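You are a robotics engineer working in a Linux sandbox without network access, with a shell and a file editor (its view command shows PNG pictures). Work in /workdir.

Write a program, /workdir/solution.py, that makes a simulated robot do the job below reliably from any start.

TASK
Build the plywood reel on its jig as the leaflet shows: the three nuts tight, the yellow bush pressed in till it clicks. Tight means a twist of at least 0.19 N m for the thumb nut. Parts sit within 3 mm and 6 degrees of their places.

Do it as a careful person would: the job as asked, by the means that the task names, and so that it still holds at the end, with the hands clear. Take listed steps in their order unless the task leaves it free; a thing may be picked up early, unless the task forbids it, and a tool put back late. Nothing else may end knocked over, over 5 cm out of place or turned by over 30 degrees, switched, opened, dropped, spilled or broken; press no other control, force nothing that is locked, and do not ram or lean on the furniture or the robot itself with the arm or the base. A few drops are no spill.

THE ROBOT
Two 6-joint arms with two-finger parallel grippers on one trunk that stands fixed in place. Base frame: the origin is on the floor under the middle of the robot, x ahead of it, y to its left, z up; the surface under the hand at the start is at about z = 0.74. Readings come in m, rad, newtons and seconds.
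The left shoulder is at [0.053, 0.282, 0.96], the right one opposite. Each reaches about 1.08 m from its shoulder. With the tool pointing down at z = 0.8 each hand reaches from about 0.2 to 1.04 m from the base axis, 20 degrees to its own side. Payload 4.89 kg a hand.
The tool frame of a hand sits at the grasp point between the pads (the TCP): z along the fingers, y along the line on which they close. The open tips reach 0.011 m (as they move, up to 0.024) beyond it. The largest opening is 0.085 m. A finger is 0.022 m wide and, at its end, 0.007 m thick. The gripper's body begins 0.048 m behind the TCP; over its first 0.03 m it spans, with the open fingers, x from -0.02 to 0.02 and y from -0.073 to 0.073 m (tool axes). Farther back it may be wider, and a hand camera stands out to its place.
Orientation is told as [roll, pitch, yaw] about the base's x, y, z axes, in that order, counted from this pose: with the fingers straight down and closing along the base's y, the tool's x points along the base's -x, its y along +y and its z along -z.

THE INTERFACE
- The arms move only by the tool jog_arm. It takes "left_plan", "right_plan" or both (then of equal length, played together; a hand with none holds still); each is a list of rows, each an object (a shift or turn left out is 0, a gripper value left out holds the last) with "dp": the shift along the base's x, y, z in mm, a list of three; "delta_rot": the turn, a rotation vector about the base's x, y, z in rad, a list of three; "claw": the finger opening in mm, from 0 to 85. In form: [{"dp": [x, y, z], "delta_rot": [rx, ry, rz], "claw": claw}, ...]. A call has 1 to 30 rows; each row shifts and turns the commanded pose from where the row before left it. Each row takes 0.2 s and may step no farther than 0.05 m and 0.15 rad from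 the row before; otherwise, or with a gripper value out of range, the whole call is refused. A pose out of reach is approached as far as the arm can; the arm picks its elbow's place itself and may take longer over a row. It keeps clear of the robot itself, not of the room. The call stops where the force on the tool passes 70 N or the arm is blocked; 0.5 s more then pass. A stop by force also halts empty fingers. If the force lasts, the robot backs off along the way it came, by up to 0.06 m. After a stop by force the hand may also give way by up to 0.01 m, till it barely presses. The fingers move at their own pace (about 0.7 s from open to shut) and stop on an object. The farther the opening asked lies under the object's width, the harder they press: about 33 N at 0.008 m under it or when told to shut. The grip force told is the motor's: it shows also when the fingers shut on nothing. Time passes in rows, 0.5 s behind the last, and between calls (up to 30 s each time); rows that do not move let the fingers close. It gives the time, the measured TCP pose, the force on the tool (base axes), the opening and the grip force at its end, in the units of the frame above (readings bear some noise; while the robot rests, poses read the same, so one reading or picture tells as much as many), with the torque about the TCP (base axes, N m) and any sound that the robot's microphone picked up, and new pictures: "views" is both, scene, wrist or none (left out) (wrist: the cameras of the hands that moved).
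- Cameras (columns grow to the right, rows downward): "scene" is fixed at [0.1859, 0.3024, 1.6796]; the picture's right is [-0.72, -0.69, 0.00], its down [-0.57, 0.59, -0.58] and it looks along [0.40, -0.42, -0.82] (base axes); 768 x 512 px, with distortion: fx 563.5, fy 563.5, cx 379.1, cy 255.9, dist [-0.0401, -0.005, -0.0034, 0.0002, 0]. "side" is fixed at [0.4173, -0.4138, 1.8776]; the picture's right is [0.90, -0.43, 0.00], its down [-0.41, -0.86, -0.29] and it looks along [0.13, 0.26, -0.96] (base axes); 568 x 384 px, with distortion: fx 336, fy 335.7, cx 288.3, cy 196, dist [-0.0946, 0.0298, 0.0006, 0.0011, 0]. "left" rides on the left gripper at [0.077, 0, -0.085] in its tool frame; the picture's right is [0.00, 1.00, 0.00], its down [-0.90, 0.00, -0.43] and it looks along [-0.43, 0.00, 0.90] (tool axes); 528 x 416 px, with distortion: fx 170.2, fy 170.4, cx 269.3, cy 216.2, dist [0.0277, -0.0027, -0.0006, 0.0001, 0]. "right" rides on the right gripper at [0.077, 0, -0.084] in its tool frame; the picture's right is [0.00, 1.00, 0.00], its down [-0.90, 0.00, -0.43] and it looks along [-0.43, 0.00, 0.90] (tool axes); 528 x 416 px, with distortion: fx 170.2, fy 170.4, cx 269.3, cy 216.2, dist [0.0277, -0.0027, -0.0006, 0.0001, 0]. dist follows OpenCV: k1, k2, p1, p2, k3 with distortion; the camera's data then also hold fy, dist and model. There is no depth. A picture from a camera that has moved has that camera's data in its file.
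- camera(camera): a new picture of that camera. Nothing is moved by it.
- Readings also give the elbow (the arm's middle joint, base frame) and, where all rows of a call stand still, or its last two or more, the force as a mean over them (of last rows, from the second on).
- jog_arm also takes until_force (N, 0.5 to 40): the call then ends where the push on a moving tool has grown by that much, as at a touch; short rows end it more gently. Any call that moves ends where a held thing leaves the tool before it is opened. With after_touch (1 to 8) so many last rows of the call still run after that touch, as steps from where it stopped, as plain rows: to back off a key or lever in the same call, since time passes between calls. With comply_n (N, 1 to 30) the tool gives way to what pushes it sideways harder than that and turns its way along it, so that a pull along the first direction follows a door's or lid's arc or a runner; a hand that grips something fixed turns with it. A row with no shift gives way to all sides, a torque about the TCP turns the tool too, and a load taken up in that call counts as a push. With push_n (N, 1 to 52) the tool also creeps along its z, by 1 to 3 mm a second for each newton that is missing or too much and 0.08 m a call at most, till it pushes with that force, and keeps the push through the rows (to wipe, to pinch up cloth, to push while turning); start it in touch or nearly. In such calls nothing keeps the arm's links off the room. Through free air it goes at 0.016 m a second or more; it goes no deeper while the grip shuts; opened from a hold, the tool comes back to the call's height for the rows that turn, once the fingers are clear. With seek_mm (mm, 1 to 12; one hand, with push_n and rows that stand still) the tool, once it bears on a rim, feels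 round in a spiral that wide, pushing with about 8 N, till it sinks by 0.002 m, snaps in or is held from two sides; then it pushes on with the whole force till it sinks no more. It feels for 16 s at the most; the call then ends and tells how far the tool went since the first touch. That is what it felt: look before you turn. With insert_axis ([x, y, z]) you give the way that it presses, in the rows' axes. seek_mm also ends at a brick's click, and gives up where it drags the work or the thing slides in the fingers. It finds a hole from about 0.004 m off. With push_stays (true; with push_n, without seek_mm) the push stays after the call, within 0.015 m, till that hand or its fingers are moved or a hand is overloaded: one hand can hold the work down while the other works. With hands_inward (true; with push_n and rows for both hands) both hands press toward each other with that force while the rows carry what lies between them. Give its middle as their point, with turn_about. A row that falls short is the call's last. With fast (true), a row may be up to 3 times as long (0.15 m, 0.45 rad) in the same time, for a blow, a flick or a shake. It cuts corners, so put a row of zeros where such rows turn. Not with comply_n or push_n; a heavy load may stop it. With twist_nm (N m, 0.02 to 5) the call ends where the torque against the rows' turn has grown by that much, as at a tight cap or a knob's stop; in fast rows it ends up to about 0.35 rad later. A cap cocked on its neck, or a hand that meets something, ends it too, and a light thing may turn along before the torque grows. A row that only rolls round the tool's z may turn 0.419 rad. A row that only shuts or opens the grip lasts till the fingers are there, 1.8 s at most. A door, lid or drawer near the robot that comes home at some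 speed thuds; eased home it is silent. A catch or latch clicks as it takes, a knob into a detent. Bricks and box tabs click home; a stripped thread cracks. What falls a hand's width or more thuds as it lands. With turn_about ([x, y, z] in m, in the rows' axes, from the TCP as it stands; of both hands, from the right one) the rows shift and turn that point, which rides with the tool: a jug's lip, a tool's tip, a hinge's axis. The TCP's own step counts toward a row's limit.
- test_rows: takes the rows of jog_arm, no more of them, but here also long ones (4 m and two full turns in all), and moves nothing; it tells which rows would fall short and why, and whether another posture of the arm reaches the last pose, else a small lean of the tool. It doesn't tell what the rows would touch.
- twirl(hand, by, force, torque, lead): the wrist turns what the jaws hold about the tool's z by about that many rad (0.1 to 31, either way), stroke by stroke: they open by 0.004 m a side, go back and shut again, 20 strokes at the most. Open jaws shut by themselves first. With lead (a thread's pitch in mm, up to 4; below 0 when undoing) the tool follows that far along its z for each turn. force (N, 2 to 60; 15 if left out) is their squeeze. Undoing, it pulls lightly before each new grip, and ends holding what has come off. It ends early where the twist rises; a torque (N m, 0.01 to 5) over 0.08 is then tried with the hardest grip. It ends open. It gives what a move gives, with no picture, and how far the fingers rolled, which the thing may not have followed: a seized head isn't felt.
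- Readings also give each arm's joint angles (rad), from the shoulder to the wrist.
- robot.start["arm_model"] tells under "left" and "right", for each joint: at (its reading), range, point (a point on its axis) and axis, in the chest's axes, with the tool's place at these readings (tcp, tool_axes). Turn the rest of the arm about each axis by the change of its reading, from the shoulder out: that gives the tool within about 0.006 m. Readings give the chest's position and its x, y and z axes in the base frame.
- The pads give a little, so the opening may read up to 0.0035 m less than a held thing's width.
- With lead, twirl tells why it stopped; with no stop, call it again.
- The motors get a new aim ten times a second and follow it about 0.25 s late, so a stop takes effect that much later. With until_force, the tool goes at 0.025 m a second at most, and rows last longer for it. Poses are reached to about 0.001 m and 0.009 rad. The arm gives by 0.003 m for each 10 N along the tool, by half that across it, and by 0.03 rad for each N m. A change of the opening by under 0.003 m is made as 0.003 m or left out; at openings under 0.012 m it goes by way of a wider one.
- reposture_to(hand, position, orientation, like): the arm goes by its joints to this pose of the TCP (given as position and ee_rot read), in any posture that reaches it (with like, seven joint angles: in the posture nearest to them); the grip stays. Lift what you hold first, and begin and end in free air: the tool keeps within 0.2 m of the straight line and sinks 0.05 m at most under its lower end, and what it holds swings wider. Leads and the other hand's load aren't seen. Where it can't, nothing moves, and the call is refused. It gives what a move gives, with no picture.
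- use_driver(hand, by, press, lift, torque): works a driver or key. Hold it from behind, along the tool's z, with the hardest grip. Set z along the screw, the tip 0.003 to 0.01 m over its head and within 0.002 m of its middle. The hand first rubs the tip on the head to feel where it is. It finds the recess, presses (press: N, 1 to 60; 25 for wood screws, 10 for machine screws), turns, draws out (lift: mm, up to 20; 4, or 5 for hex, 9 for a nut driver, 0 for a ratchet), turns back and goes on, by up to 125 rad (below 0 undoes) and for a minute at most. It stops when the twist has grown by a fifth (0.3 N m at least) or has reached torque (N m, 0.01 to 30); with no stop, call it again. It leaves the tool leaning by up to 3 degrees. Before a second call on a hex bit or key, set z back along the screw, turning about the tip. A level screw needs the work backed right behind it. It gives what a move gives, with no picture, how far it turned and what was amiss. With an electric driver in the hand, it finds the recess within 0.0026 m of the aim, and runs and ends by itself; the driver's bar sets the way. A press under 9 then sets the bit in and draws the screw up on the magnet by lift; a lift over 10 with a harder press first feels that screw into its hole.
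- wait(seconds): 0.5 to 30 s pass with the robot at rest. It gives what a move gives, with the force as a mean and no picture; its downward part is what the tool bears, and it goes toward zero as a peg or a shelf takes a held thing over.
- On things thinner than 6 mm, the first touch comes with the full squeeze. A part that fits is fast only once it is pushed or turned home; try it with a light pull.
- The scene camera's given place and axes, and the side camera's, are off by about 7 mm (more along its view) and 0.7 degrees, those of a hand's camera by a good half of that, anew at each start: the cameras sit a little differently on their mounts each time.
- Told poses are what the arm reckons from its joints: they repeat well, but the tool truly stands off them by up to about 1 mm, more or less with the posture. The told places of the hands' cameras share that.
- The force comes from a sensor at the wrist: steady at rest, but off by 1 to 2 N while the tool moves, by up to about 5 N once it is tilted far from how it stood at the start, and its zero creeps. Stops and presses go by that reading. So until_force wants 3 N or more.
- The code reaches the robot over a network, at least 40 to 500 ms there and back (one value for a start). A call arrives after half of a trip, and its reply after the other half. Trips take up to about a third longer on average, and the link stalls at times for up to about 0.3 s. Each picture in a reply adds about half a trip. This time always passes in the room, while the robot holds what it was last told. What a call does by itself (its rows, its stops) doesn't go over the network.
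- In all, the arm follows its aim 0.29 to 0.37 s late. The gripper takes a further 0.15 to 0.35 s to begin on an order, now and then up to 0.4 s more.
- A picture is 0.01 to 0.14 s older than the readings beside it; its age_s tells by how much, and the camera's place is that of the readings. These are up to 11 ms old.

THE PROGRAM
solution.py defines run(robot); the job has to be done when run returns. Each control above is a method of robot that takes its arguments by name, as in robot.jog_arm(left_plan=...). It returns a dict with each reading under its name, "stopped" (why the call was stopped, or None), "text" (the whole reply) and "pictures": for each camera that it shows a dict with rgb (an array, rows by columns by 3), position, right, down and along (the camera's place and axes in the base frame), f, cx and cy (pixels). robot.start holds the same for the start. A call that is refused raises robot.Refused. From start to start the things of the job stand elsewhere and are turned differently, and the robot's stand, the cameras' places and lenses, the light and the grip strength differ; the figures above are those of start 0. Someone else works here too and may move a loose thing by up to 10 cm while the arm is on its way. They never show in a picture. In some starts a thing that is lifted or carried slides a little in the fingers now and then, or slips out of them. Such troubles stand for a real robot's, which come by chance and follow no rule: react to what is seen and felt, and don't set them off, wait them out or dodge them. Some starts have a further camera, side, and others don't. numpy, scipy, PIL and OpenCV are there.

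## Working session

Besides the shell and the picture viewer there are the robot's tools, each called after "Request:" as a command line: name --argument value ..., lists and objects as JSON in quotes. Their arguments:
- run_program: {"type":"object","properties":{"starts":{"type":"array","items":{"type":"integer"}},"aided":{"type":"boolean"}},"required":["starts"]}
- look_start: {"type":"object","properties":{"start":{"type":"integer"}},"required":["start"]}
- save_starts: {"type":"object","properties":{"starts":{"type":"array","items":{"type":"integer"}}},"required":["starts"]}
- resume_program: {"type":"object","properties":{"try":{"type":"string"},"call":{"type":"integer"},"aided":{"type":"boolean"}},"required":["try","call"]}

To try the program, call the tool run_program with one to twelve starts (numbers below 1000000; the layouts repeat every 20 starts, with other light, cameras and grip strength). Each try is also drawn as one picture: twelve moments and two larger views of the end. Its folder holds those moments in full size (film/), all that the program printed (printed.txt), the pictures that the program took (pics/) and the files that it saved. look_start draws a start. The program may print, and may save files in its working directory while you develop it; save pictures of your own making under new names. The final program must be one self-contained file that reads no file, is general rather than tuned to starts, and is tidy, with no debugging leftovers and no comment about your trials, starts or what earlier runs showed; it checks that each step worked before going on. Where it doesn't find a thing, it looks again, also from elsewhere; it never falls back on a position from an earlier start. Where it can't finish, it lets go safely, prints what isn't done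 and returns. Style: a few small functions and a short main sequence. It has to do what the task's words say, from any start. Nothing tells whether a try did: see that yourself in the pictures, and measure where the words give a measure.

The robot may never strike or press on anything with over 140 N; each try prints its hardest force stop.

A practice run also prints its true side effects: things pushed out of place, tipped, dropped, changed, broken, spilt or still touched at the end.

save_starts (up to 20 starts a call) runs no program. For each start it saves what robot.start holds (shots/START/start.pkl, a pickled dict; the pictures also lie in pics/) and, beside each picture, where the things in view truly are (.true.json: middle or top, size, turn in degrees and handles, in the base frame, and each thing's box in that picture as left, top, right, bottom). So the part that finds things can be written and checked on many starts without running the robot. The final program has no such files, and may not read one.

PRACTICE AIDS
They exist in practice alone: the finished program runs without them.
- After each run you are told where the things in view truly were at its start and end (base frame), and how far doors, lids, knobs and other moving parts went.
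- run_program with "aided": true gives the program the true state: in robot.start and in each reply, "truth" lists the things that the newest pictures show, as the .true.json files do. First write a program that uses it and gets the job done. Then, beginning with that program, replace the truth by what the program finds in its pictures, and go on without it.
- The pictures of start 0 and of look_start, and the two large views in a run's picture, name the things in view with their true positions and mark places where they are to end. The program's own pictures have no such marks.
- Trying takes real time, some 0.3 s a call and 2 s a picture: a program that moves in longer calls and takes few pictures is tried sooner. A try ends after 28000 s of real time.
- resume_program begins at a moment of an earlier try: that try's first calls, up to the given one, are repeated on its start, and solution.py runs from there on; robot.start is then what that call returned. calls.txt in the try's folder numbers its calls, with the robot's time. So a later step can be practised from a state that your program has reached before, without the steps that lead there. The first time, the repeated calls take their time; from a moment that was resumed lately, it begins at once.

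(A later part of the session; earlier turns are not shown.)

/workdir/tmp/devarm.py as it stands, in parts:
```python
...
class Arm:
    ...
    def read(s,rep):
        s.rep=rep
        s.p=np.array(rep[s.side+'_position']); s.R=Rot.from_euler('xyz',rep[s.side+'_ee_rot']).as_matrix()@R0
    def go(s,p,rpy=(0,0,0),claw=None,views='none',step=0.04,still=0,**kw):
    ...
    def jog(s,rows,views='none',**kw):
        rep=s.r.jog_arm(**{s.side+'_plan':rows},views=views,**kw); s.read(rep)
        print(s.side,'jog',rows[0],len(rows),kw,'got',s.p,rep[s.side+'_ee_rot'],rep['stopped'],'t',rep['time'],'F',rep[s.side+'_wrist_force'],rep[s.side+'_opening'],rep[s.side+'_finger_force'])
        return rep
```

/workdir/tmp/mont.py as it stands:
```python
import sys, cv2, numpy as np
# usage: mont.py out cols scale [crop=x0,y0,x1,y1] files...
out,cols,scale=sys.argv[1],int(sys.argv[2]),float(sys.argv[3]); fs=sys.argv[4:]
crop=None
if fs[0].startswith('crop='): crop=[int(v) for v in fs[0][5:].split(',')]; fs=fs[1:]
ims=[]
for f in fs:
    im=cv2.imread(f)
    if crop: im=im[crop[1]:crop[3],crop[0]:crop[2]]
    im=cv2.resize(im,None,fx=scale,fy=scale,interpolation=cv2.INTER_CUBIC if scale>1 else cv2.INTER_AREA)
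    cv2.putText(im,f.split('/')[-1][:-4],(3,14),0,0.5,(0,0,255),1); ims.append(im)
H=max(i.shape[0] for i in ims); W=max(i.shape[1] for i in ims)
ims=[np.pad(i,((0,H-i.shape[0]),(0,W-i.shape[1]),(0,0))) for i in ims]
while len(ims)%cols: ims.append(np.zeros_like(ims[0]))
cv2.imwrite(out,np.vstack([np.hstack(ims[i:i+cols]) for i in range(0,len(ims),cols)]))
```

```bash
cd /workdir
cat > tmp/vis.py <<'E'
import numpy as np, cv2, pickle
from scipy.spatial.transform import Rotation as Rot
from scipy.optimize import least_squares
from scipy.ndimage import map_coordinates
R0=np.diag([-1.,1,-1])
def rot(v): return Rot.from_rotvec(v).as_matrix()
class View:
    def __init__(s,rep,side):
        p=rep['pictures'][side]; s.pic=p; s.rgb=p['rgb'].astype(np.float32); s.side=side
        s.tp=np.array(rep[side+'_position']); s.tR=Rot.from_euler('xyz',rep[side+'_ee_rot']).as_matrix()@R0
        s.c0=np.array(p['position']); s.A0=Rot.from_matrix(np.column_stack([p['right'],p['down'],p['along']])).as_matrix()
    def pose(s,cal):
        return s.c0+s.A0@cal[:3], s.A0@rot(cal[3:6])
    def project(s,P,cal):
        c,A=s.pose(cal); q=(P-c)@A; x,y=q[...,0]/q[...,2],q[...,1]/q[...,2]
        k1,k2,p1,p2,k3=s.pic['dist']; r=x*x+y*y; g=1+r*(k1+r*(k2+r*k3))
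        u=x*g+2*p1*x*y+p2*(r+2*x*x); v=y*g+p1*(r+2*y*y)+2*p2*x*y
        return np.stack([u*s.pic['f']+s.pic['cx'],v*s.pic['fy']+s.pic['cy']],-1)
    def ortho(s,cal,c,z,half,res):
        g=np.arange(-half,half,res); X,Y=np.meshgrid(g,g,indexing='ij')
        P=np.stack([c[0]+X,c[1]+Y,np.full_like(X,z)],-1); uv=s.project(P,cal).astype(np.float32)
        return cv2.remap(s.pic['rgb'],uv[...,0],uv[...,1],cv2.INTER_CUBIC)
E
cat > tmp/g1.py <<'E'
import sys; sys.path.insert(0,'tmp')
from vis import *
log=pickle.load(open('runs/004_start0/log.pkl','rb'))
V=[View(r,s) for s,r in log if s=='right']
for v in V[:3]: print(v.tR.T@(v.c0-v.tp), np.round(v.tR.T@v.A0,4).tolist())
j=np.array([0.675,-0.15])
def edges(v,cal,P,N,rng,ch,pol):
    a=v.project(P,cal); n=v.project(P+N*1e-4,cal)-a
    T=np.cross([0,0,1.],N); t=v.project(P+T*1e-4,cal)-a; t/=np.linalg.norm(t,axis=1,keepdims=True)
    m=np.stack([-t[:,1],t[:,0]],1); m*=np.sign((m*n).sum(1))[:,None]
    k=np.arange(-rng-1,rng+1.01,0.25); S=a[:,None]+k[None,:,None]*m[:,None]
    prof=map_coordinates(ch,[S[...,1],S[...,0]],order=3,mode='nearest')
    g=(prof[:,8:]-prof[:,:-8])*pol; i=g.argmax(1); i=np.clip(i,1,g.shape[1]-2); r=np.arange(len(i))
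    d=0.5*(g[r,i-1]-g[r,i+1])/np.minimum(g[r,i-1]-2*g[r,i]+g[r,i+1],-1e-6)
    off=-rng+(i+np.clip(d,-1,1))*0.25
    return a+off[:,None]*m,m,g[r,i]
def circ(n,lo=0,hi=2*np.pi):
    a=np.linspace(lo,hi,n,endpoint=False); return np.stack([np.cos(a),np.sin(a),0*a],1)
U=circ(120)
Ug=np.vstack([circ(10,np.radians(8+60*k),np.radians(56+60*k)) for k in range(6)])
def model(x):
    c=np.array([x[0],x[1],x[2]])
    return [(c+0.124*U,U,-1),(c+x[3]*Ug,Ug,1),(c+x[4]*Ug,Ug,-1),(c+x[5]*U[::4],U[::4],1)]
x=np.r_[j,0.768,0.075,0.062,0.017,np.zeros(6),0]
for rng in (6,4,2,1.5,1.5):
    obs=[]
    for v in V:
        ch=v.rgb[...,0]
        for k,(P,N,pol) in enumerate(model(x)):
            if rng>3 and k: continue
            e,m,g=edges(v,x[6:12],P,N,rng,ch,pol)
            ok=g>15
            if k:
                d=P-v.c0; d/=np.linalg.norm(d,axis=1,keepdims=True)
                ok&=(d*N).sum(1)*pol<0.0   # near wall of a recess only
            else:
                d=P-v.c0; ok&=(d*N).sum(1)>0
            obs.append((v,k,ok,e,m))
    def res(x):
        M=model(x)
        return np.concatenate([((v.project(M[k][0][ok],x[6:12])-e[ok])*m[ok]).sum(1)+x[12]*M[k][2]*0 for v,k,ok,e,m in obs]+[x[6:9]/0.01,x[9:12]/0.02,(x[3:6]-[.075,.062,.017])/0.01,x[12:]])
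    r=least_squares(res,x,loss='soft_l1',f_scale=0.2,x_scale=0.001); x=r.x
    print(rng,np.round(x*1000,2),np.median(abs(r.fun)),len(r.fun))
ims=[V[i].ortho(x[6:12],x[:2],x[2],0.14,0.0003) for i in (0,6)]
cv2.imwrite('tmp/m.png',np.hstack(ims)[...,::-1])
pickle.dump(x,open('tmp/calR.pkl','wb'))
E
python3 tmp/g1.py
```

```text
[ 0.07739925 -0.0004548  -0.0852    ] [[-0.0, -0.9029, -0.4299], [1.0, -0.0006, 0.0011], [-0.0013, -0.4299, 0.9029]]
[ 0.07680064 -0.00073566 -0.085     ] [[0.0007, -0.9026, -0.4306], [1.0, 0.0009, -0.0004], [0.0008, -0.4306, 0.9026]]
[ 7.60578053e-02 -3.23946476e-05 -8.50523909e-02] [[-0.0013, -0.9031, -0.4295], [1.0, -0.0009, -0.0012], [0.0007, -0.4295, 0.9031]]
6 [ 6.7419e+02 -1.5034e+02  7.6247e+02  7.5000e+01  6.2000e+01  1.7000e+01
 -7.5000e-01  1.7000e-01  2.6600e+00 -4.5900e+00  4.8300e+00 -1.5600e+00
  0.0000e+00] 0.08747930467977244 1186
4 [ 6.7419e+02 -1.5034e+02  7.6240e+02  7.5000e+01  6.2000e+01  1.7000e+01
 -7.7000e-01 -1.8000e-01  2.7400e+00 -5.6400e+00  4.8500e+00 -1.3300e+00
  0.0000e+00] 0.08704504588468616 1182
2 [ 6.7416e+02 -1.5034e+02  7.6242e+02  7.4860e+01  6.3880e+01  1.5660e+01
 -1.5000e-01  5.7000e-01  2.7600e+00 -3.3200e+00  3.1300e+00 -2.5100e+00
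  0.0000e+00] 0.09562113115954272 1818
1.5 [ 6.7415e+02 -1.5034e+02  7.6242e+02  7.4860e+01  6.3890e+01  1.5640e+01
 -1.3000e-01  6.0000e-01  2.7600e+00 -3.2400e+00  3.0700e+00 -2.4200e+00
  0.0000e+00] 0.09654492840244197 1830
1.5 [ 6.7415e+02 -1.5034e+02  7.6242e+02  7.4860e+01  6.3890e+01  1.5640e+01
 -1.3000e-01  6.0000e-01  2.7600e+00 -3.2500e+00  3.0700e+00 -2.4200e+00
  0.0000e+00] 0.09663986337265038 1830
```

View /workdir/tmp/m.png

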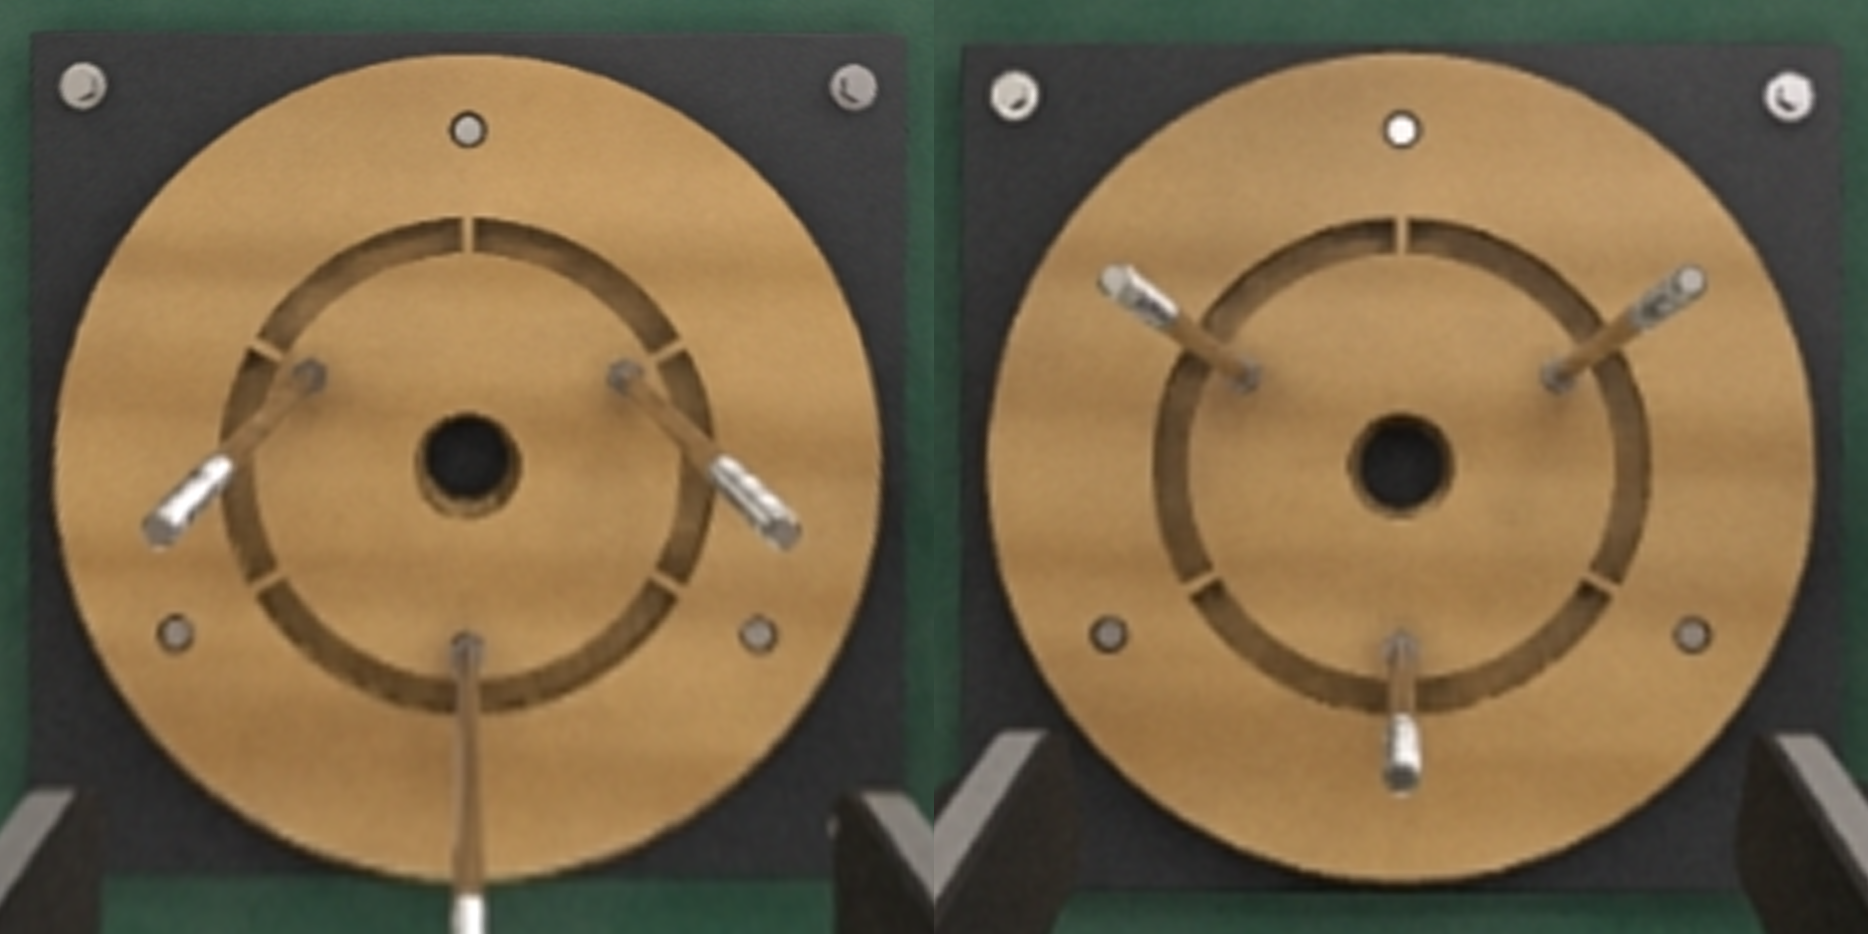

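```bash
cd /workdir; cat > tmp/g2.py <<'E'
import sys; sys.path.insert(0,'tmp')
from vis import *
np.set_printoptions(suppress=True,linewidth=200)
exec(open('tmp/g1.py').read().split("j=np.array")[1].split("x=np.r_[j")[0].join(["j=np.array",""]))
log=pickle.load(open('runs/004_start0/log.pkl','rb'))
for side in ('right','left'):
  for mode in ('cam','tcp'):
    V=[View(r,s) for s,r in log if s==side]
    t=np.mean([v.tR.T@(v.c0-v.tp) for v in V],0); A=Rot.from_matrix([v.tR.T@v.A0 for v in V]).mean().as_matrix()
    if mode=='cam':
        print(t,Rot.from_matrix(A).as_rotvec())
        for v in V: print(np.round((v.tR.T@(v.c0-v.tp)-t)*1000,2),np.round(Rot.from_matrix(A.T@v.tR.T@v.A0).as_rotvec()*1000,2))
    else:
        for v in V: v.c0=v.tp+v.tR@t; v.A0=v.tR@A
    x=np.r_[j,0.763,0.075,0.064,0.016,np.zeros(6),0]
    for rng in (6,4,2,1.5):
        obs=[]
        for v in V:
            ch=v.rgb[...,0]
            for k,(P,N,pol) in enumerate(model(x)):
                if rng>3 and k: continue
                e,m,g=edges(v,x[6:12],P,N,rng,ch,pol)
                d=P-v.c0
                ok=(g>15)&((d*N).sum(1)*pol<0.0)
                obs.append((v,k,ok,e,m))
        def res(x):
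            M=model(x)
            return np.concatenate([((v.project(M[k][0][ok],x[6:12])-e[ok])*m[ok]).sum(1) for v,k,ok,e,m in obs]+[x[6:9]/0.01,x[9:12]/0.02,(x[3:6]-[.075,.062,.017])/0.01,x[12:]])
        r=least_squares(res,x,loss='soft_l1',f_scale=0.2,x_scale=0.001); x=r.x
    print(side,mode,np.round(x*1000,2),np.median(abs(r.fun)),len(r.fun))
    # per-view flange position with fixed calibration
    for v in V:
        def res1(c):
            M=model(np.r_[c,x[3:]])
            return np.concatenate([((v.project(M[k][0][ok],x[6:12])-e[ok])*m[ok]).sum(1) for w,k,ok,e,m in obs if w is v])
        r=least_squares(res1,x[:3],loss='soft_l1',f_scale=0.2,x_scale=0.001); print('    ',np.round((r.x-x[:3])*1000,2),round(np.median(abs(r.fun)),3),end=';')
    print()
E
python3 tmp/g2.py
```

```text
[ 0.07705876 -0.00019463 -0.08507124] [-0.34873386 -0.34869908  1.54305603]
[ 0.34 -0.26 -0.13] [0.26 1.22 0.03]
[-0.26 -0.54  0.07] [-0.49 -0.34 -1.47]
[-1.    0.16  0.02] [ 0.68 -1.1   0.39]
[-0.57 -0.7  -0.08] [ 1.16  0.71 -0.21]
[0.26 0.63 0.02] [-0.27 -0.74  0.3 ]
[-0.44  0.91  0.02] [-0.29 -0.21  0.59]
[ 0.49 -0.28  0.06] [-0.43  0.16  0.2 ]
[0.44 0.1  0.11] [-0.51 -0.29  1.09]
[ 0.35 -0.01 -0.01] [ 0.51  0.29 -0.56]
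[ 0.39 -0.01 -0.08] [-0.61  0.29 -0.36]
right cam [ 674.15 -150.34  762.42   74.86   63.89   15.64   -0.13    0.6     2.76   -3.24    3.07   -2.42    0.  ] 0.0965466187578399 1830
     [ 0.08  0.16 -0.03] 0.06;     [0.02 0.06 0.02] 0.07;     [0.05 0.11 0.06] 0.072;     [ 0.03 -0.17 -0.  ] 0.078;     [ 0.03 -0.06 -0.  ] 0.07;     [-0.17 -0.02  0.04] 0.062;     [-0.06  0.1   0.34] 0.059;     [-0.02 -0.14 -0.34] 0.059;     [0.03 0.02 0.35] 0.067;     [ 0.08 -0.05 -0.52] 0.07;
right tcp [ 674.78 -150.12  762.4    74.85   63.89   15.61   -0.11    1.04    2.9    -2.62    3.99   -4.9     0.  ] 0.1103547781876032 1829
     [ 0.14 -0.02 -0.12] 0.065;     [0.15 0.26 0.06] 0.073;     [0.01 0.04 0.17] 0.074;     [-0.03 -0.07  0.06] 0.078;     [-0.16  0.05  0.01] 0.063;     [-0.07  0.    0.04] 0.063;     [-0.09  0.32  0.17] 0.054;     [-0.09 -0.26 -0.18] 0.062;     [ 0.14 -0.09  0.35] 0.068;     [-0.01 -0.15 -0.59] 0.073;
[ 0.07674686  0.00001823 -0.08455972] [-0.34885779 -0.34865156  1.54311135]
[-0.05 -0.09  0.06] [-0.23  0.82  0.88]
[-0.07 -0.32  0.11] [ 1.47  0.78 -0.5 ]
[-0.04  0.15 -0.19] [ 0.77 -1.52 -1.26]
[-0.05 -0.18  0.09] [ 0.51  0.53 -0.81]
[-0.09 -0.06 -0.06] [-1.06  0.76  0.55]
[ 0.12 -0.16 -0.14] [-0.27 -0.88 -0.11]
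[0.13 0.06 0.03] [-0.66  0.85  0.24]
[ 0.13  0.1  -0.11] [ 0.46 -0.28 -0.32]
[-0.25  0.1   0.1 ] [-0.19 -0.47  1.23]
[0.17 0.4  0.11] [-0.81 -0.61  0.1 ]
left cam [ 675.41 -150.09  763.92   74.89   63.91   15.63   -3.56   -0.12   10.67   -1.39   -7.21   -1.12    0.  ] 0.11439793683389901 1837
     [ 0.21 -0.19  0.2 ] 0.064;     [-0.11 -0.05 -0.25] 0.062;     [ 0.12 -0.09  0.14] 0.079;     [-0.01 -0.1  -0.1 ] 0.065;     [0.07 0.16 0.14] 0.062;     [ 0.15 -0.06 -0.02] 0.076;     [-0.13  0.24  0.18] 0.06;     [-0.53 -0.41  0.19] 0.076;     [0.   0.1  0.17] 0.067;     [-0.12  0.25 -0.22] 0.07;
left tcp [ 675.39 -150.38  763.72   74.89   63.9    15.63   -3.61   -0.23   10.89   -1.5    -7.68   -0.07    0.  ] 0.10745970253937799 1835
     [ 0.14 -0.24  0.2 ] 0.069;     [ 0.04 -0.1  -0.02] 0.06;     [ 0.15 -0.11  0.  ] 0.075;     [0.02 0.05 0.01] 0.067;     [ 0.26 -0.01 -0.05] 0.062;     [-0.13  0.11 -0.2 ] 0.077;     [-0.04  0.06  0.1 ] 0.06;     [-0.17 -0.26  0.18] 0.075;     [-0.25  0.21  0.28] 0.068;     [-0.15  0.25 -0.29] 0.068;
```

```bash
cd /workdir; cat > tmp/g3.py <<'E'
import sys; sys.path.insert(0,'tmp')
from vis import *
log=pickle.load(open('runs/003_start0/log.pkl','rb'))
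V=[View(r,list(r['pictures'])[0]) for r in log]
cal={'right':np.array([-0.13,0.6,2.76,-3.24,3.07,-2.42])/1000,'left':np.array([-3.56,-0.12,9.3,-1.39,-7.21,-1.12])/1000}
def o(i,c,z,half,n=600):
    im=V[i].ortho(cal[V[i].side],c,z,half,2*half/n)[:n,:n].copy()
    for k in np.arange(-0.12,0.121,0.01):
        p=int(round(n/2+k/half*n/2))
        if 0<=p<n: im[p,::4]=255; im[::4,p]=255
    cv2.putText(im,f'{i} z={z}',(5,20),0,0.6,(255,0,0),2)
    return im
ims=[o(5,(.763,-.527),.752,.07),o(5,(.763,-.527),.778,.035),o(6,(.763,-.527),.778,.035),
     o(11,(.623,.195),.846,.045),o(12,(.685,.095),.846,.045),o(13,(.518,.24),.839,.025),
     o(8,(.502,-.405),.761,.02),o(15,(.525,.066),.765,.025),o(14,(.525,.066),.765,.025)]
cv2.imwrite('tmp/m.png',np.vstack([np.hstack(ims[i:i+3]) for i in (0,3,6)])[...,::-1])
E
python3 tmp/g3.py
```

```text
(no output)
```

View /workdir/tmp/m.png

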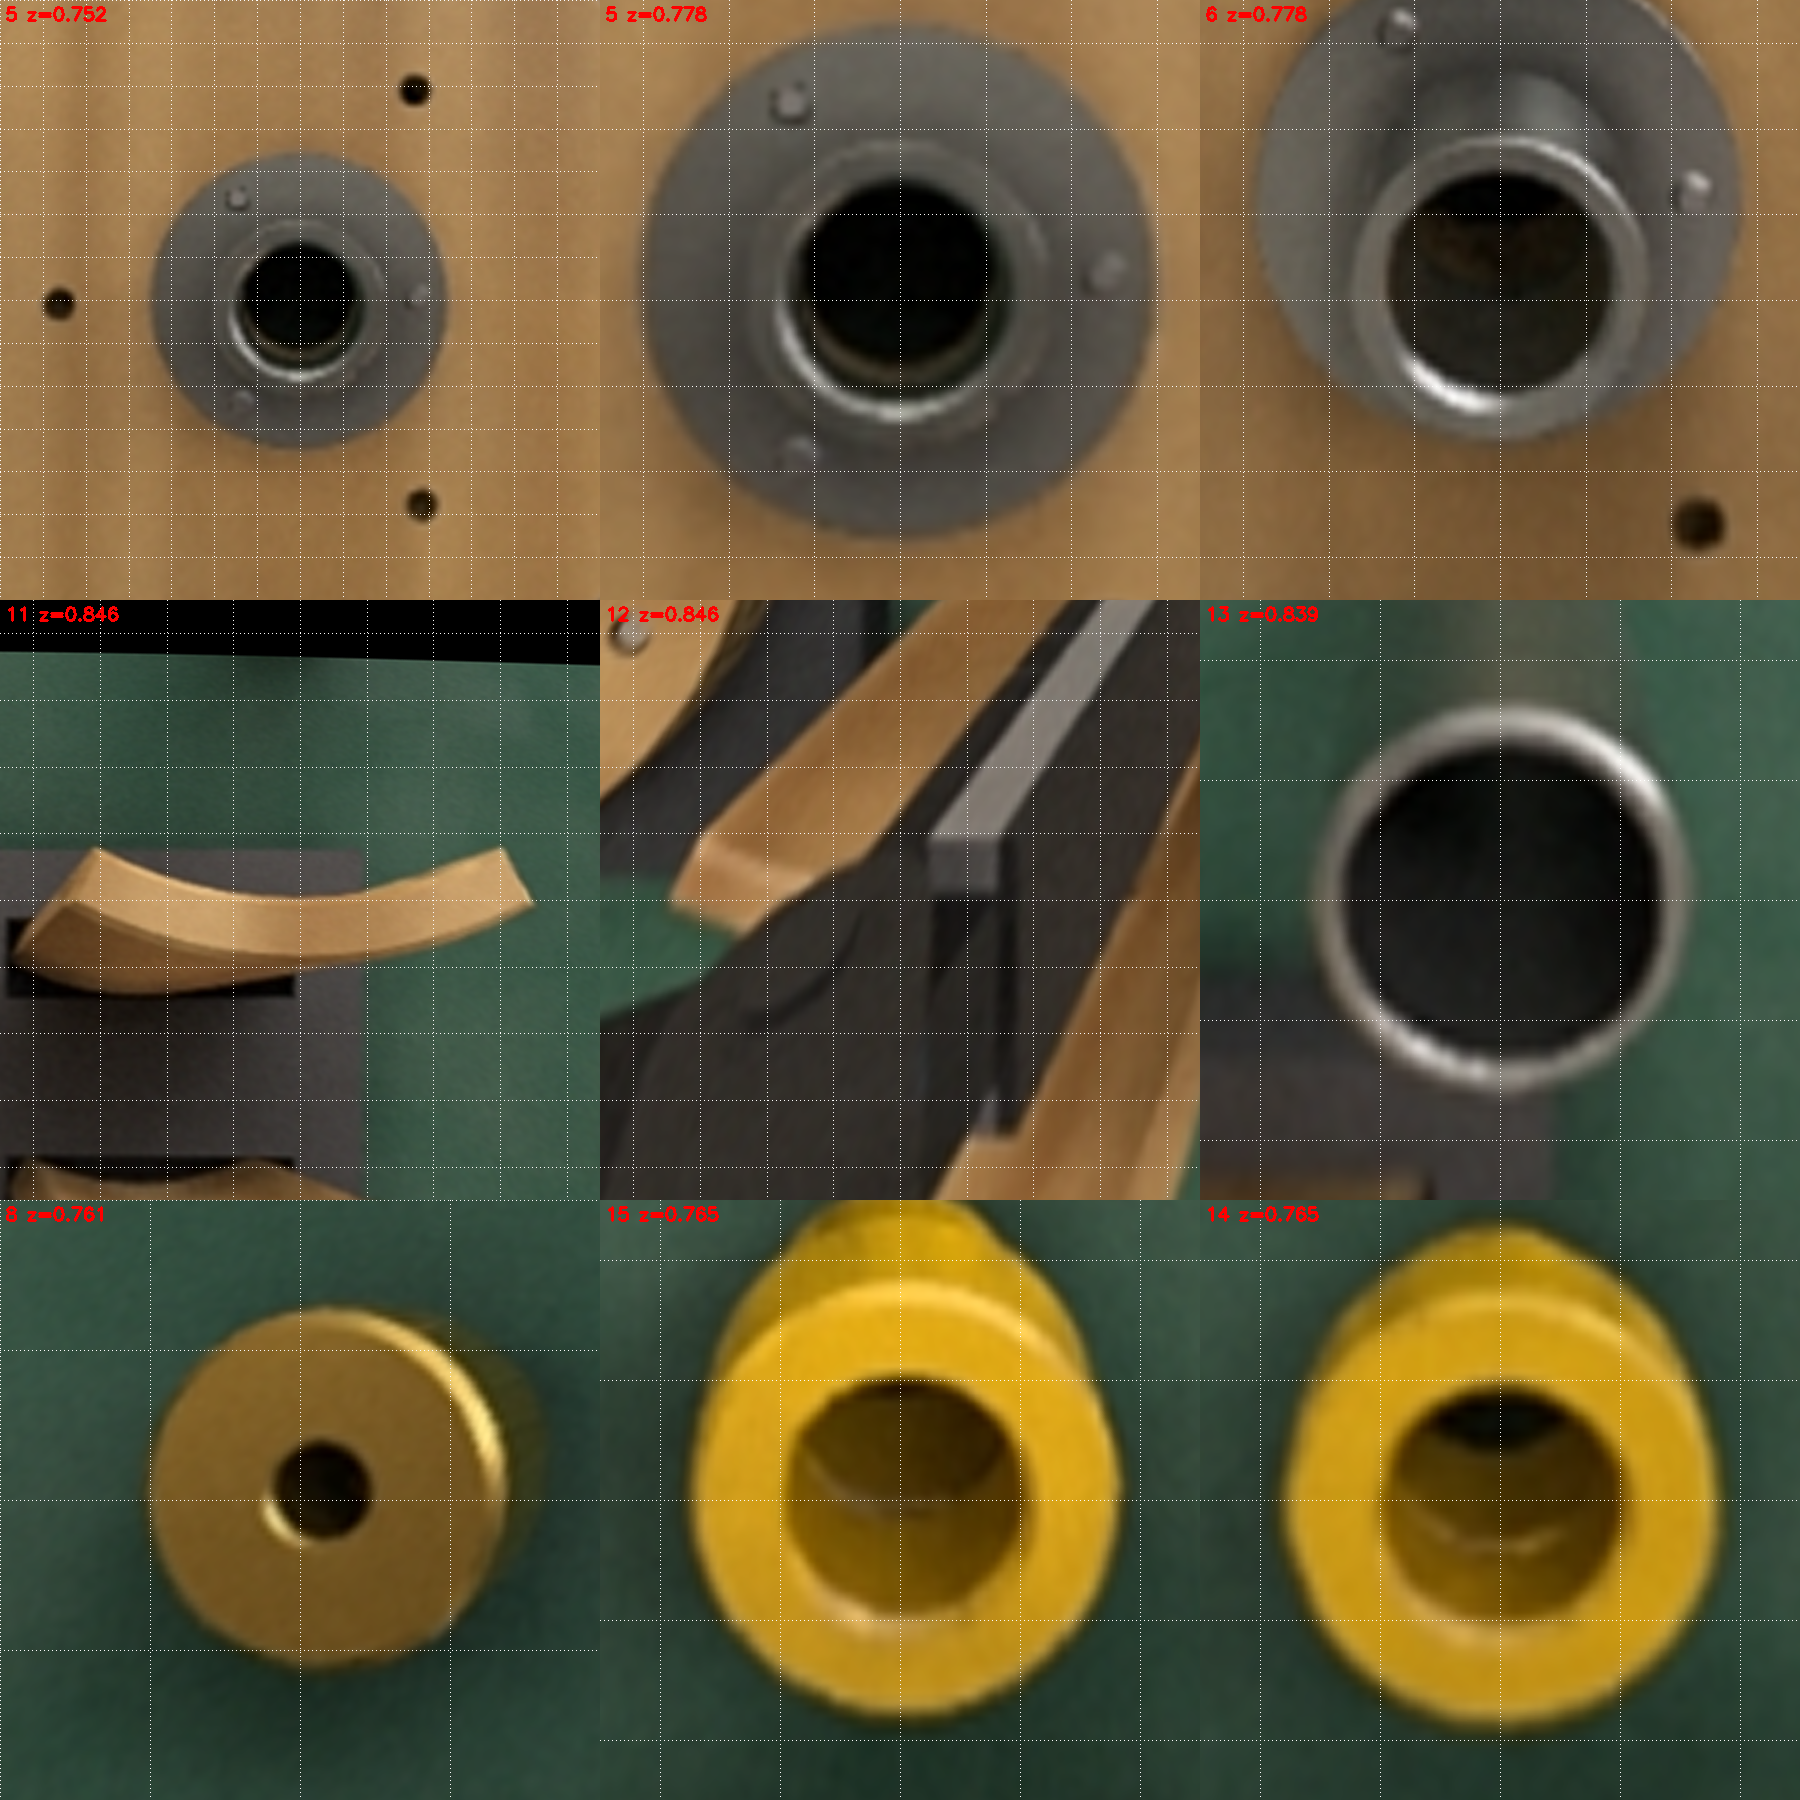

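```bash
cd /workdir
cat tmp/devarm.py > solution.py; cat >> solution.py <<'E'
def run(robot):
    T={}
    for t in robot.start['truth']: T.setdefault(t['name'],[]).append(np.array(t['centre']))
    L,R=Arm(robot,'left'),Arm(robot,'right')
    j=T['lower reel flange'][0]+[0.0004,-0.0002,0]; u=T['upper reel flange'][0]
    log=[]
    def shot(a,p,rpy=(0,0,0),claw=None):
        rep=a.go(p,rpy,claw,'wrist',still=1); log.append((a.side,rep))
    def fine(a,p):
        for k in range(4):
            d=np.array(p)-a.p
            if np.linalg.norm(d[:2])<0.0005: break
            a.jog([{'dp':list(d*700)}])
    def say(a): print([l for l in a.rep['text'].split('\n') if not l.startswith(('left_','right_','time','chest','left joints','right joints'))])
    R.go([0.55,-0.5,1.05])
    L.go([j[0],j[1],1.0]); shot(L,[j[0],j[1],0.925])
    for k in range(6):
        rep=L.jog([{'dp':[0.3,0,0]},{}],views='wrist'); log.append(('left',rep)); print(rep['pictures']['left']['position'],rep['left_joint angles'])
    t=T['arbor tube'][0]
    L.go([j[0],j[1],1.0])
    L.go([t[0],t[1],0.95],claw=50); L.go([t[0],t[1],0.828]); L.jog([{'claw':0}]); say(L)
    shot(L,[t[0],t[1],1.0]); L.go([j[0],j[1],0.99]); shot(L,[j[0],j[1],0.862]); fine(L,[j[0],j[1],0.862])
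    rep=L.jog([{'dp':[0,0,-3]}]*10,until_force=8,views='wrist'); say(L); log.append(('left',rep))
    L.jog([{'claw':45}]); shot(L,[j[0],j[1],0.93])
    L.go([j[0],j[1],0.99])
    S=sorted(T['barrel stave'],key=lambda s:(s[0],s[1]))
    for s,th in zip(S,(150,90)):
        th=np.radians(th); y0=-np.pi/2
        g=s+[0.0042,0,0]
        L.go([g[0],g[1],0.95],(0,0,y0),claw=30); shot(L,[g[0],g[1],0.87],(0,0,y0)); L.go([g[0],g[1],0.835],(0,0,y0)); L.jog([{'claw':0}]); say(L)
        rep=L.jog([{'dp':[0,0,25]}]*6,views='wrist'); log.append(('left',rep))
        q=j[:2]+0.0695*np.array([np.cos(th),np.sin(th)])
        L.go([*q,0.985],(0,0,y0+th)); shot(L,[*q,0.86],(0,0,y0+th)); fine(L,[*q,0.86])
        rep=L.jog([{'dp':[0,0,-3]}]*10,until_force=8,views='wrist'); say(L); log.append(('left',rep))
        L.jog([{'claw':22}]); shot(L,[*q,0.92],(0,0,y0+th)); L.go([*q,0.98],(0,0,y0+th))
    pickle.dump(log,open('log.pkl','wb'))
E
```

```text
(no output)
```

Request:
run_program --starts '[0]' --aided true

```text
start 0: the program ran to its end; ended at 81 s after 46 calls; force stops 0; side effects: none; picture: runs/005_start0/film.png
truly, at the start (base frame, m): barrel stave middle [0.623, 0.195, 0.796], turned 0.0 degrees; barrel stave middle [0.623, 0.095, 0.796], turned 0.0 degrees; barrel stave middle [0.685, 0.195, 0.796], turned 0.0 degrees; barrel stave middle [0.685, 0.095, 0.796], turned 0.0 degrees; barrel stave middle [0.747, 0.195, 0.796], turned 0.0 degrees; barrel stave middle [0.747, 0.095, 0.796], turned 0.0 degrees; arbor tube middle [0.518, 0.24, 0.79], turned 137.0 degrees; upper reel flange middle [0.763, -0.527, 0.759], turned -179.0 degrees; thumb nut middle [0.562, -0.368, 0.75], turned 157.0 degrees; thumb nut middle [0.633, -0.359,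 0.75], turned -23.0 degrees; thumb nut middle [0.502, -0.405, 0.75], turned -139.0 degrees; arbor bush middle [0.525, 0.066, 0.752], turned -97.0 degrees; lower reel flange middle [0.675, -0.15, 0.818], turned -90.0 degrees
truly, at the end (base frame, m): barrel stave middle [0.675, -0.081, 0.809], turned 86.0 degrees; barrel stave middle [0.618, -0.117, 0.806], turned 150.0 degrees; barrel stave middle [0.685, 0.195, 0.796], turned 0.0 degrees; barrel stave middle [0.685, 0.095, 0.796], turned 0.0 degrees; barrel stave middle [0.747, 0.195, 0.796], turned 0.0 degrees; barrel stave middle [0.747, 0.095, 0.796], turned 0.0 degrees; arbor tube middle [0.676, -0.15, 0.811], turned 137.0 degrees; upper reel flange middle [0.763, -0.527, 0.759], turned -179.0 degrees; thumb nut middle [0.562, -0.368, 0.75], turned 157.0 degrees; thumb nut middle [0.633, -0.359, 0.75], turned -23.0 degrees; thumb nut middle [0.502, -0.405, 0.75], turned -139.0 degrees; arbor bush middle [0.525, 0.066, 0.752], turned -97.0 degrees; lower reel flange middle [0.675, -0.15, 0.818], turned -90.0 degrees; leaflet middle [1.021, -0.23, 0.873], turned -88.0 degrees
long as the tool got t 56.2 F [-0.5, 0.0, 0.1] 0.0112 33.1
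["stopped in row 8 (left hand): the force on the tool changed by as much as was asked; the commanded pose now lies on the row's line, as far along as the tool got"]
left jog {'claw': 22} 1 {} got [ 0.6153 -0.1157  0.8448] [0.002, 0.0, 1.045] None t 57.6 F [-0.7, 0.0, 0.0] 0.022 0.0
left aim [ 0.6152 -0.1154  0.92  ] [0.    0.    1.047] got [ 0.6155 -0.1156  0.9202] [-0.003, 0.0, 1.051] None t 58.9 F [-0.3, -0.1, -0.2] 0.022 0.2
left aim [ 0.6152 -0.1154  0.98  ] [0.    0.    1.047] got [ 0.6146 -0.1151  0.9801] [-0.003, 0.0, 1.051] None t 60.1 F [-0.1, 0.5, 0.0] 0.022 0.1
left aim [0.6272 0.195  0.95  ] [ 0.     0.    -1.571] got [0.6282 0.1946 0.9493] [-0.002, -0.003, -1.577] None t 64.7 F [-0.7, -0.2, 0.2] 0.0301 0.0
left aim [0.6272 0.195  0.87  ] [ 0.     0.    -1.571] got [0.6271 0.1948 0.8699] [0.007, 0.003, -1.569] None t 66.0 F [-0.4, 0.2, 0.3] 0.0301 0.1
left aim [0.6272 0.195  0.835 ] [ 0.     0.    -1.571] got [0.6278 0.1955 0.8351] [-0.003, -0.002, -1.569] None t 67.0 F [-0.2, -0.2, 0.5] 0.0301 0.0
left jog {'claw': 0} 1 {} got [0.6277 0.1954 0.835 ] [-0.003, -0.002, -1.569] None t 68.5 F [-0.5, -0.4, 0.5] 0.0112 33.0
[]
left jog {'dp': [0, 0, 25]} 6 {} got [0.6272 0.1955 0.9854] [-0.003, -0.002, -1.569] None t 70.5 F [-0.2, 0.0, -0.7] 0.0112 32.6
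left aim [ 0.6754 -0.0807  0.985 ] [0. 0. 0.] got [ 0.6753 -0.0806  0.9851] [0.004, 0.003, -0.007] None t 73.7 F [-0.5, 0.3, -0.3] 0.0112 32.7
left aim [ 0.6754 -0.0807  0.86  ] [0. 0. 0.] got [ 0.6754 -0.081   0.8597] [-0.004, -0.004, 0.002] None t 75.4 F [-0.4, 0.1, 0.1] 0.0112 32.7
left jog {'dp': [0, 0, -3]} 10 {'until_force': 8} got [ 0.6757 -0.081   0.8529] [-0.004, -0.005, 0.002] stopped in row 6 (left hand): the force on the tool changed by as much as was asked; the commanded pose now lies on the row's line, as far along as the tool got t 77.2 F [-0.5, -0.3, 1.7] 0.0112 32.9
["stopped in row 6 (left hand): the force on the tool changed by as much as was asked; the commanded pose now lies on the row's line, as far along as the tool got"]
left jog {'claw': 22} 1 {} got [ 0.6757 -0.081   0.8529] [-0.004, -0.004, 0.002] None t 78.6 F [-0.4, -0.2, 0.3] 0.022 0.2
left aim [ 0.6754 -0.0807  0.92  ] [0. 0. 0.] got [ 0.6752 -0.0806  0.9202] [-0.004, 0.009, 0.002] None t 79.9 F [-0.9, 0.4, -0.4] 0.022 0.1
left aim [ 0.6754 -0.0807  0.98  ] [0. 0. 0.] got [ 0.6755 -0.0803  0.9797] [-0.002, -0.004, 0.002] None t 81.1 F [-0.3, -0.3, 0.1] 0.022 0.1
```

```bash
cd /workdir; cut -c1-125 runs/005_start0/printed.txt | sed -n 4,38p | grep -v '^\["stopped'; P=runs/005_start0/pics; ls $P | grep left.png | tr '\n' ' '; python3 tmp/mont.py tmp/m.png 3 1.8 crop=120,40,420,330 $(ls $P/*_left.png | tail -n +10 | head -9)
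```

```text
left jog {'dp': [0.3, 0, 0]} 2 {} got [ 0.676  -0.1503  0.9254] [-0.002, 0.0, 0.0] None t 8.0 F [-0.4, 0.4, 0.6] 0.0853 0.2
[ 0.5992 -0.1502  1.0097] [0.586, 0.925, 0.0, 0.77, 1.696, 1.571, 0.586]
left jog {'dp': [0.3, 0, 0]} 2 {} got [ 0.676  -0.1503  0.9253] [-0.002, 0.0, 0.0] None t 9.1 F [-0.6, 0.6, 0.4] 0.0853 0.0
[ 0.5992 -0.1502  1.0097] [0.586, 0.925, 0.0, 0.77, 1.696, 1.571, 0.586]
left jog {'dp': [0.3, 0, 0]} 2 {} got [ 0.6769 -0.1497  0.9254] [-0.002, 0.0, 0.0] None t 10.3 F [-0.8, 0.0, 0.1] 0.0853 0.0
[ 0.5999 -0.1496  1.0097] [0.585, 0.925, 0.0, 0.77, 1.696, 1.571, 0.585]
left jog {'dp': [0.3, 0, 0]} 2 {} got [ 0.6768 -0.1497  0.9254] [-0.002, 0.0, 0.0] None t 11.5 F [-0.9, -0.1, 0.1] 0.0853 0.0
[ 0.5999 -0.1496  1.0097] [0.585, 0.925, 0.0, 0.77, 1.696, 1.571, 0.585]
left jog {'dp': [0.3, 0, 0]} 2 {} got [ 0.6768 -0.1497  0.9254] [-0.002, 0.0, 0.0] None t 12.7 F [-0.8, 0.1, 0.0] 0.0853 0.1
[ 0.5999 -0.1496  1.0097] [0.585, 0.925, 0.0, 0.77, 1.696, 1.571, 0.585]
left jog {'dp': [0.3, 0, 0]} 2 {} got [ 0.6773 -0.1503  0.9251] [-0.002, 0.0, 0.0] None t 13.9 F [-0.6, -0.1, -0.4] 0.0853 0.
[ 0.6006 -0.1503  1.0098] [0.585, 0.929, 0.0, 0.763, 1.693, 1.571, 0.585]
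left aim [ 0.6754 -0.1502  1.    ] [0 0 0] got [ 0.6754 -0.1502  0.9996] [-0.002, -0.002, 0.0] None t 15.1 F [-0.5, 0.3, -0.4
left aim [0.518 0.24  0.95 ] [0 0 0] got [0.5183 0.2409 0.9499] [-0.002, 0.0, 0.0] None t 18.1 F [-0.4, -0.1, -0.1] 0.0505 0.
left aim [0.518 0.24  0.828] [0 0 0] got [0.5175 0.2398 0.8279] [0.007, 0.002, 0.0] None t 19.7 F [-0.3, 0.4, 0.2] 0.0505 0.0
left jog {'claw': 0} 1 {} got [0.5174 0.2397 0.8278] [0.007, 0.002, 0.0] None t 21.7 F [-0.2, 0.8, 1.0] 0.0316 32.9
[]
left aim [0.518 0.24  1.   ] [0 0 0] got [0.5181 0.2402 1.0002] [0.0, 0.002, -0.002] None t 23.7 F [-0.2, -0.1, -2.3] 0.0316 
left aim [ 0.6754 -0.1502  0.99  ] [0 0 0] got [ 0.6755 -0.1507  0.9898] [0.0, 0.0, 0.0] None t 26.6 F [-0.1, -0.1, -1.5] 0.0
left aim [ 0.6754 -0.1502  0.862 ] [0 0 0] got [ 0.6754 -0.1501  0.8625] [-0.002, 0.0, 0.0] None t 28.4 F [-0.4, 0.6, -1.3] 0
left jog {'dp': [0, 0, -3]} 10 {'until_force': 8} got [ 0.6754 -0.1503  0.8531] [-0.002, 0.0, 0.0] stopped in row 6 (left han
left jog {'claw': 45} 1 {} got [ 0.6754 -0.1503  0.8531] [-0.002, 0.0, 0.0] None t 31.9 F [-0.3, 0.1, 0.4] 0.0453 0.0
left aim [ 0.6754 -0.1502  0.93  ] [0 0 0] got [ 0.6754 -0.15    0.9306] [-0.002, -0.002, 0.0] None t 33.2 F [0.4, -0.1, 0.0]
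left aim [ 0.6754 -0.1502  0.99  ] [0 0 0] got [ 0.6752 -0.1501  0.9889] [-0.002, 0.0, 0.0] None t 34.5 F [-0.5, 0.2, -0.5] 0
left aim [0.6272 0.095  0.95  ] [ 0.     0.    -1.571] got [0.6276 0.0943 0.9514] [0.004, 0.003, -1.569] None t 37.7 F [-0.2,
left aim [0.6272 0.095  0.87  ] [ 0.     0.    -1.571] got [0.6272 0.0953 0.8699] [0.005, 0.0, -1.567] None t 39.2 F [-0.1, 0
left aim [0.6272 0.095  0.835 ] [ 0.     0.    -1.571] got [0.6274 0.0954 0.8351] [-0.003, -0.004, -1.574] None t 40.2 F [-0.
left jog {'claw': 0} 1 {} got [0.6273 0.0954 0.835 ] [-0.003, -0.004, -1.574] None t 41.8 F [-0.7, -0.2, 0.3] 0.0112 33.0
[]
left jog {'dp': [0, 0, 25]} 6 {} got [0.6274 0.0953 0.9852] [-0.003, -0.004, -1.574] None t 43.7 F [-0.3, 0.5, -0.1] 0.0112 3
left aim [ 0.6152 -0.1154  0.985 ] [0.    0.    1.047] got [ 0.6163 -0.116   0.9849] [0.002, 0.002, 1.044] None t 48.4 F [-0.
left aim [ 0.6152 -0.1154  0.86  ] [0.    0.    1.047] got [ 0.6146 -0.1154  0.8598] [0.002, 0.002, 1.045] None t 50.1 F [0.0
left jog {'dp': [np.float64(0.4278641058870658), np.float64(-0.034999999999996145), np.float64(0.13999999999998458)]} 1 {} go
left jog {'dp': [np.float64(0.3578641058870735), np.float64(-0.034999999999996145), np.float64(0.06999999999999229)]} 1 {} go
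000_left.png 004_left.png 005_left.png 006_left.png 007_left.png 008_left.png 010_left.png 011_left.png 017_left.png 020_left.png 021_left.png 024_left.png 028_left.png 031_left.png 034_left.png 040_left.png 043_left.png 047_left.png 050_left.png 053_left.png 054_left.png 057_left.png 
```

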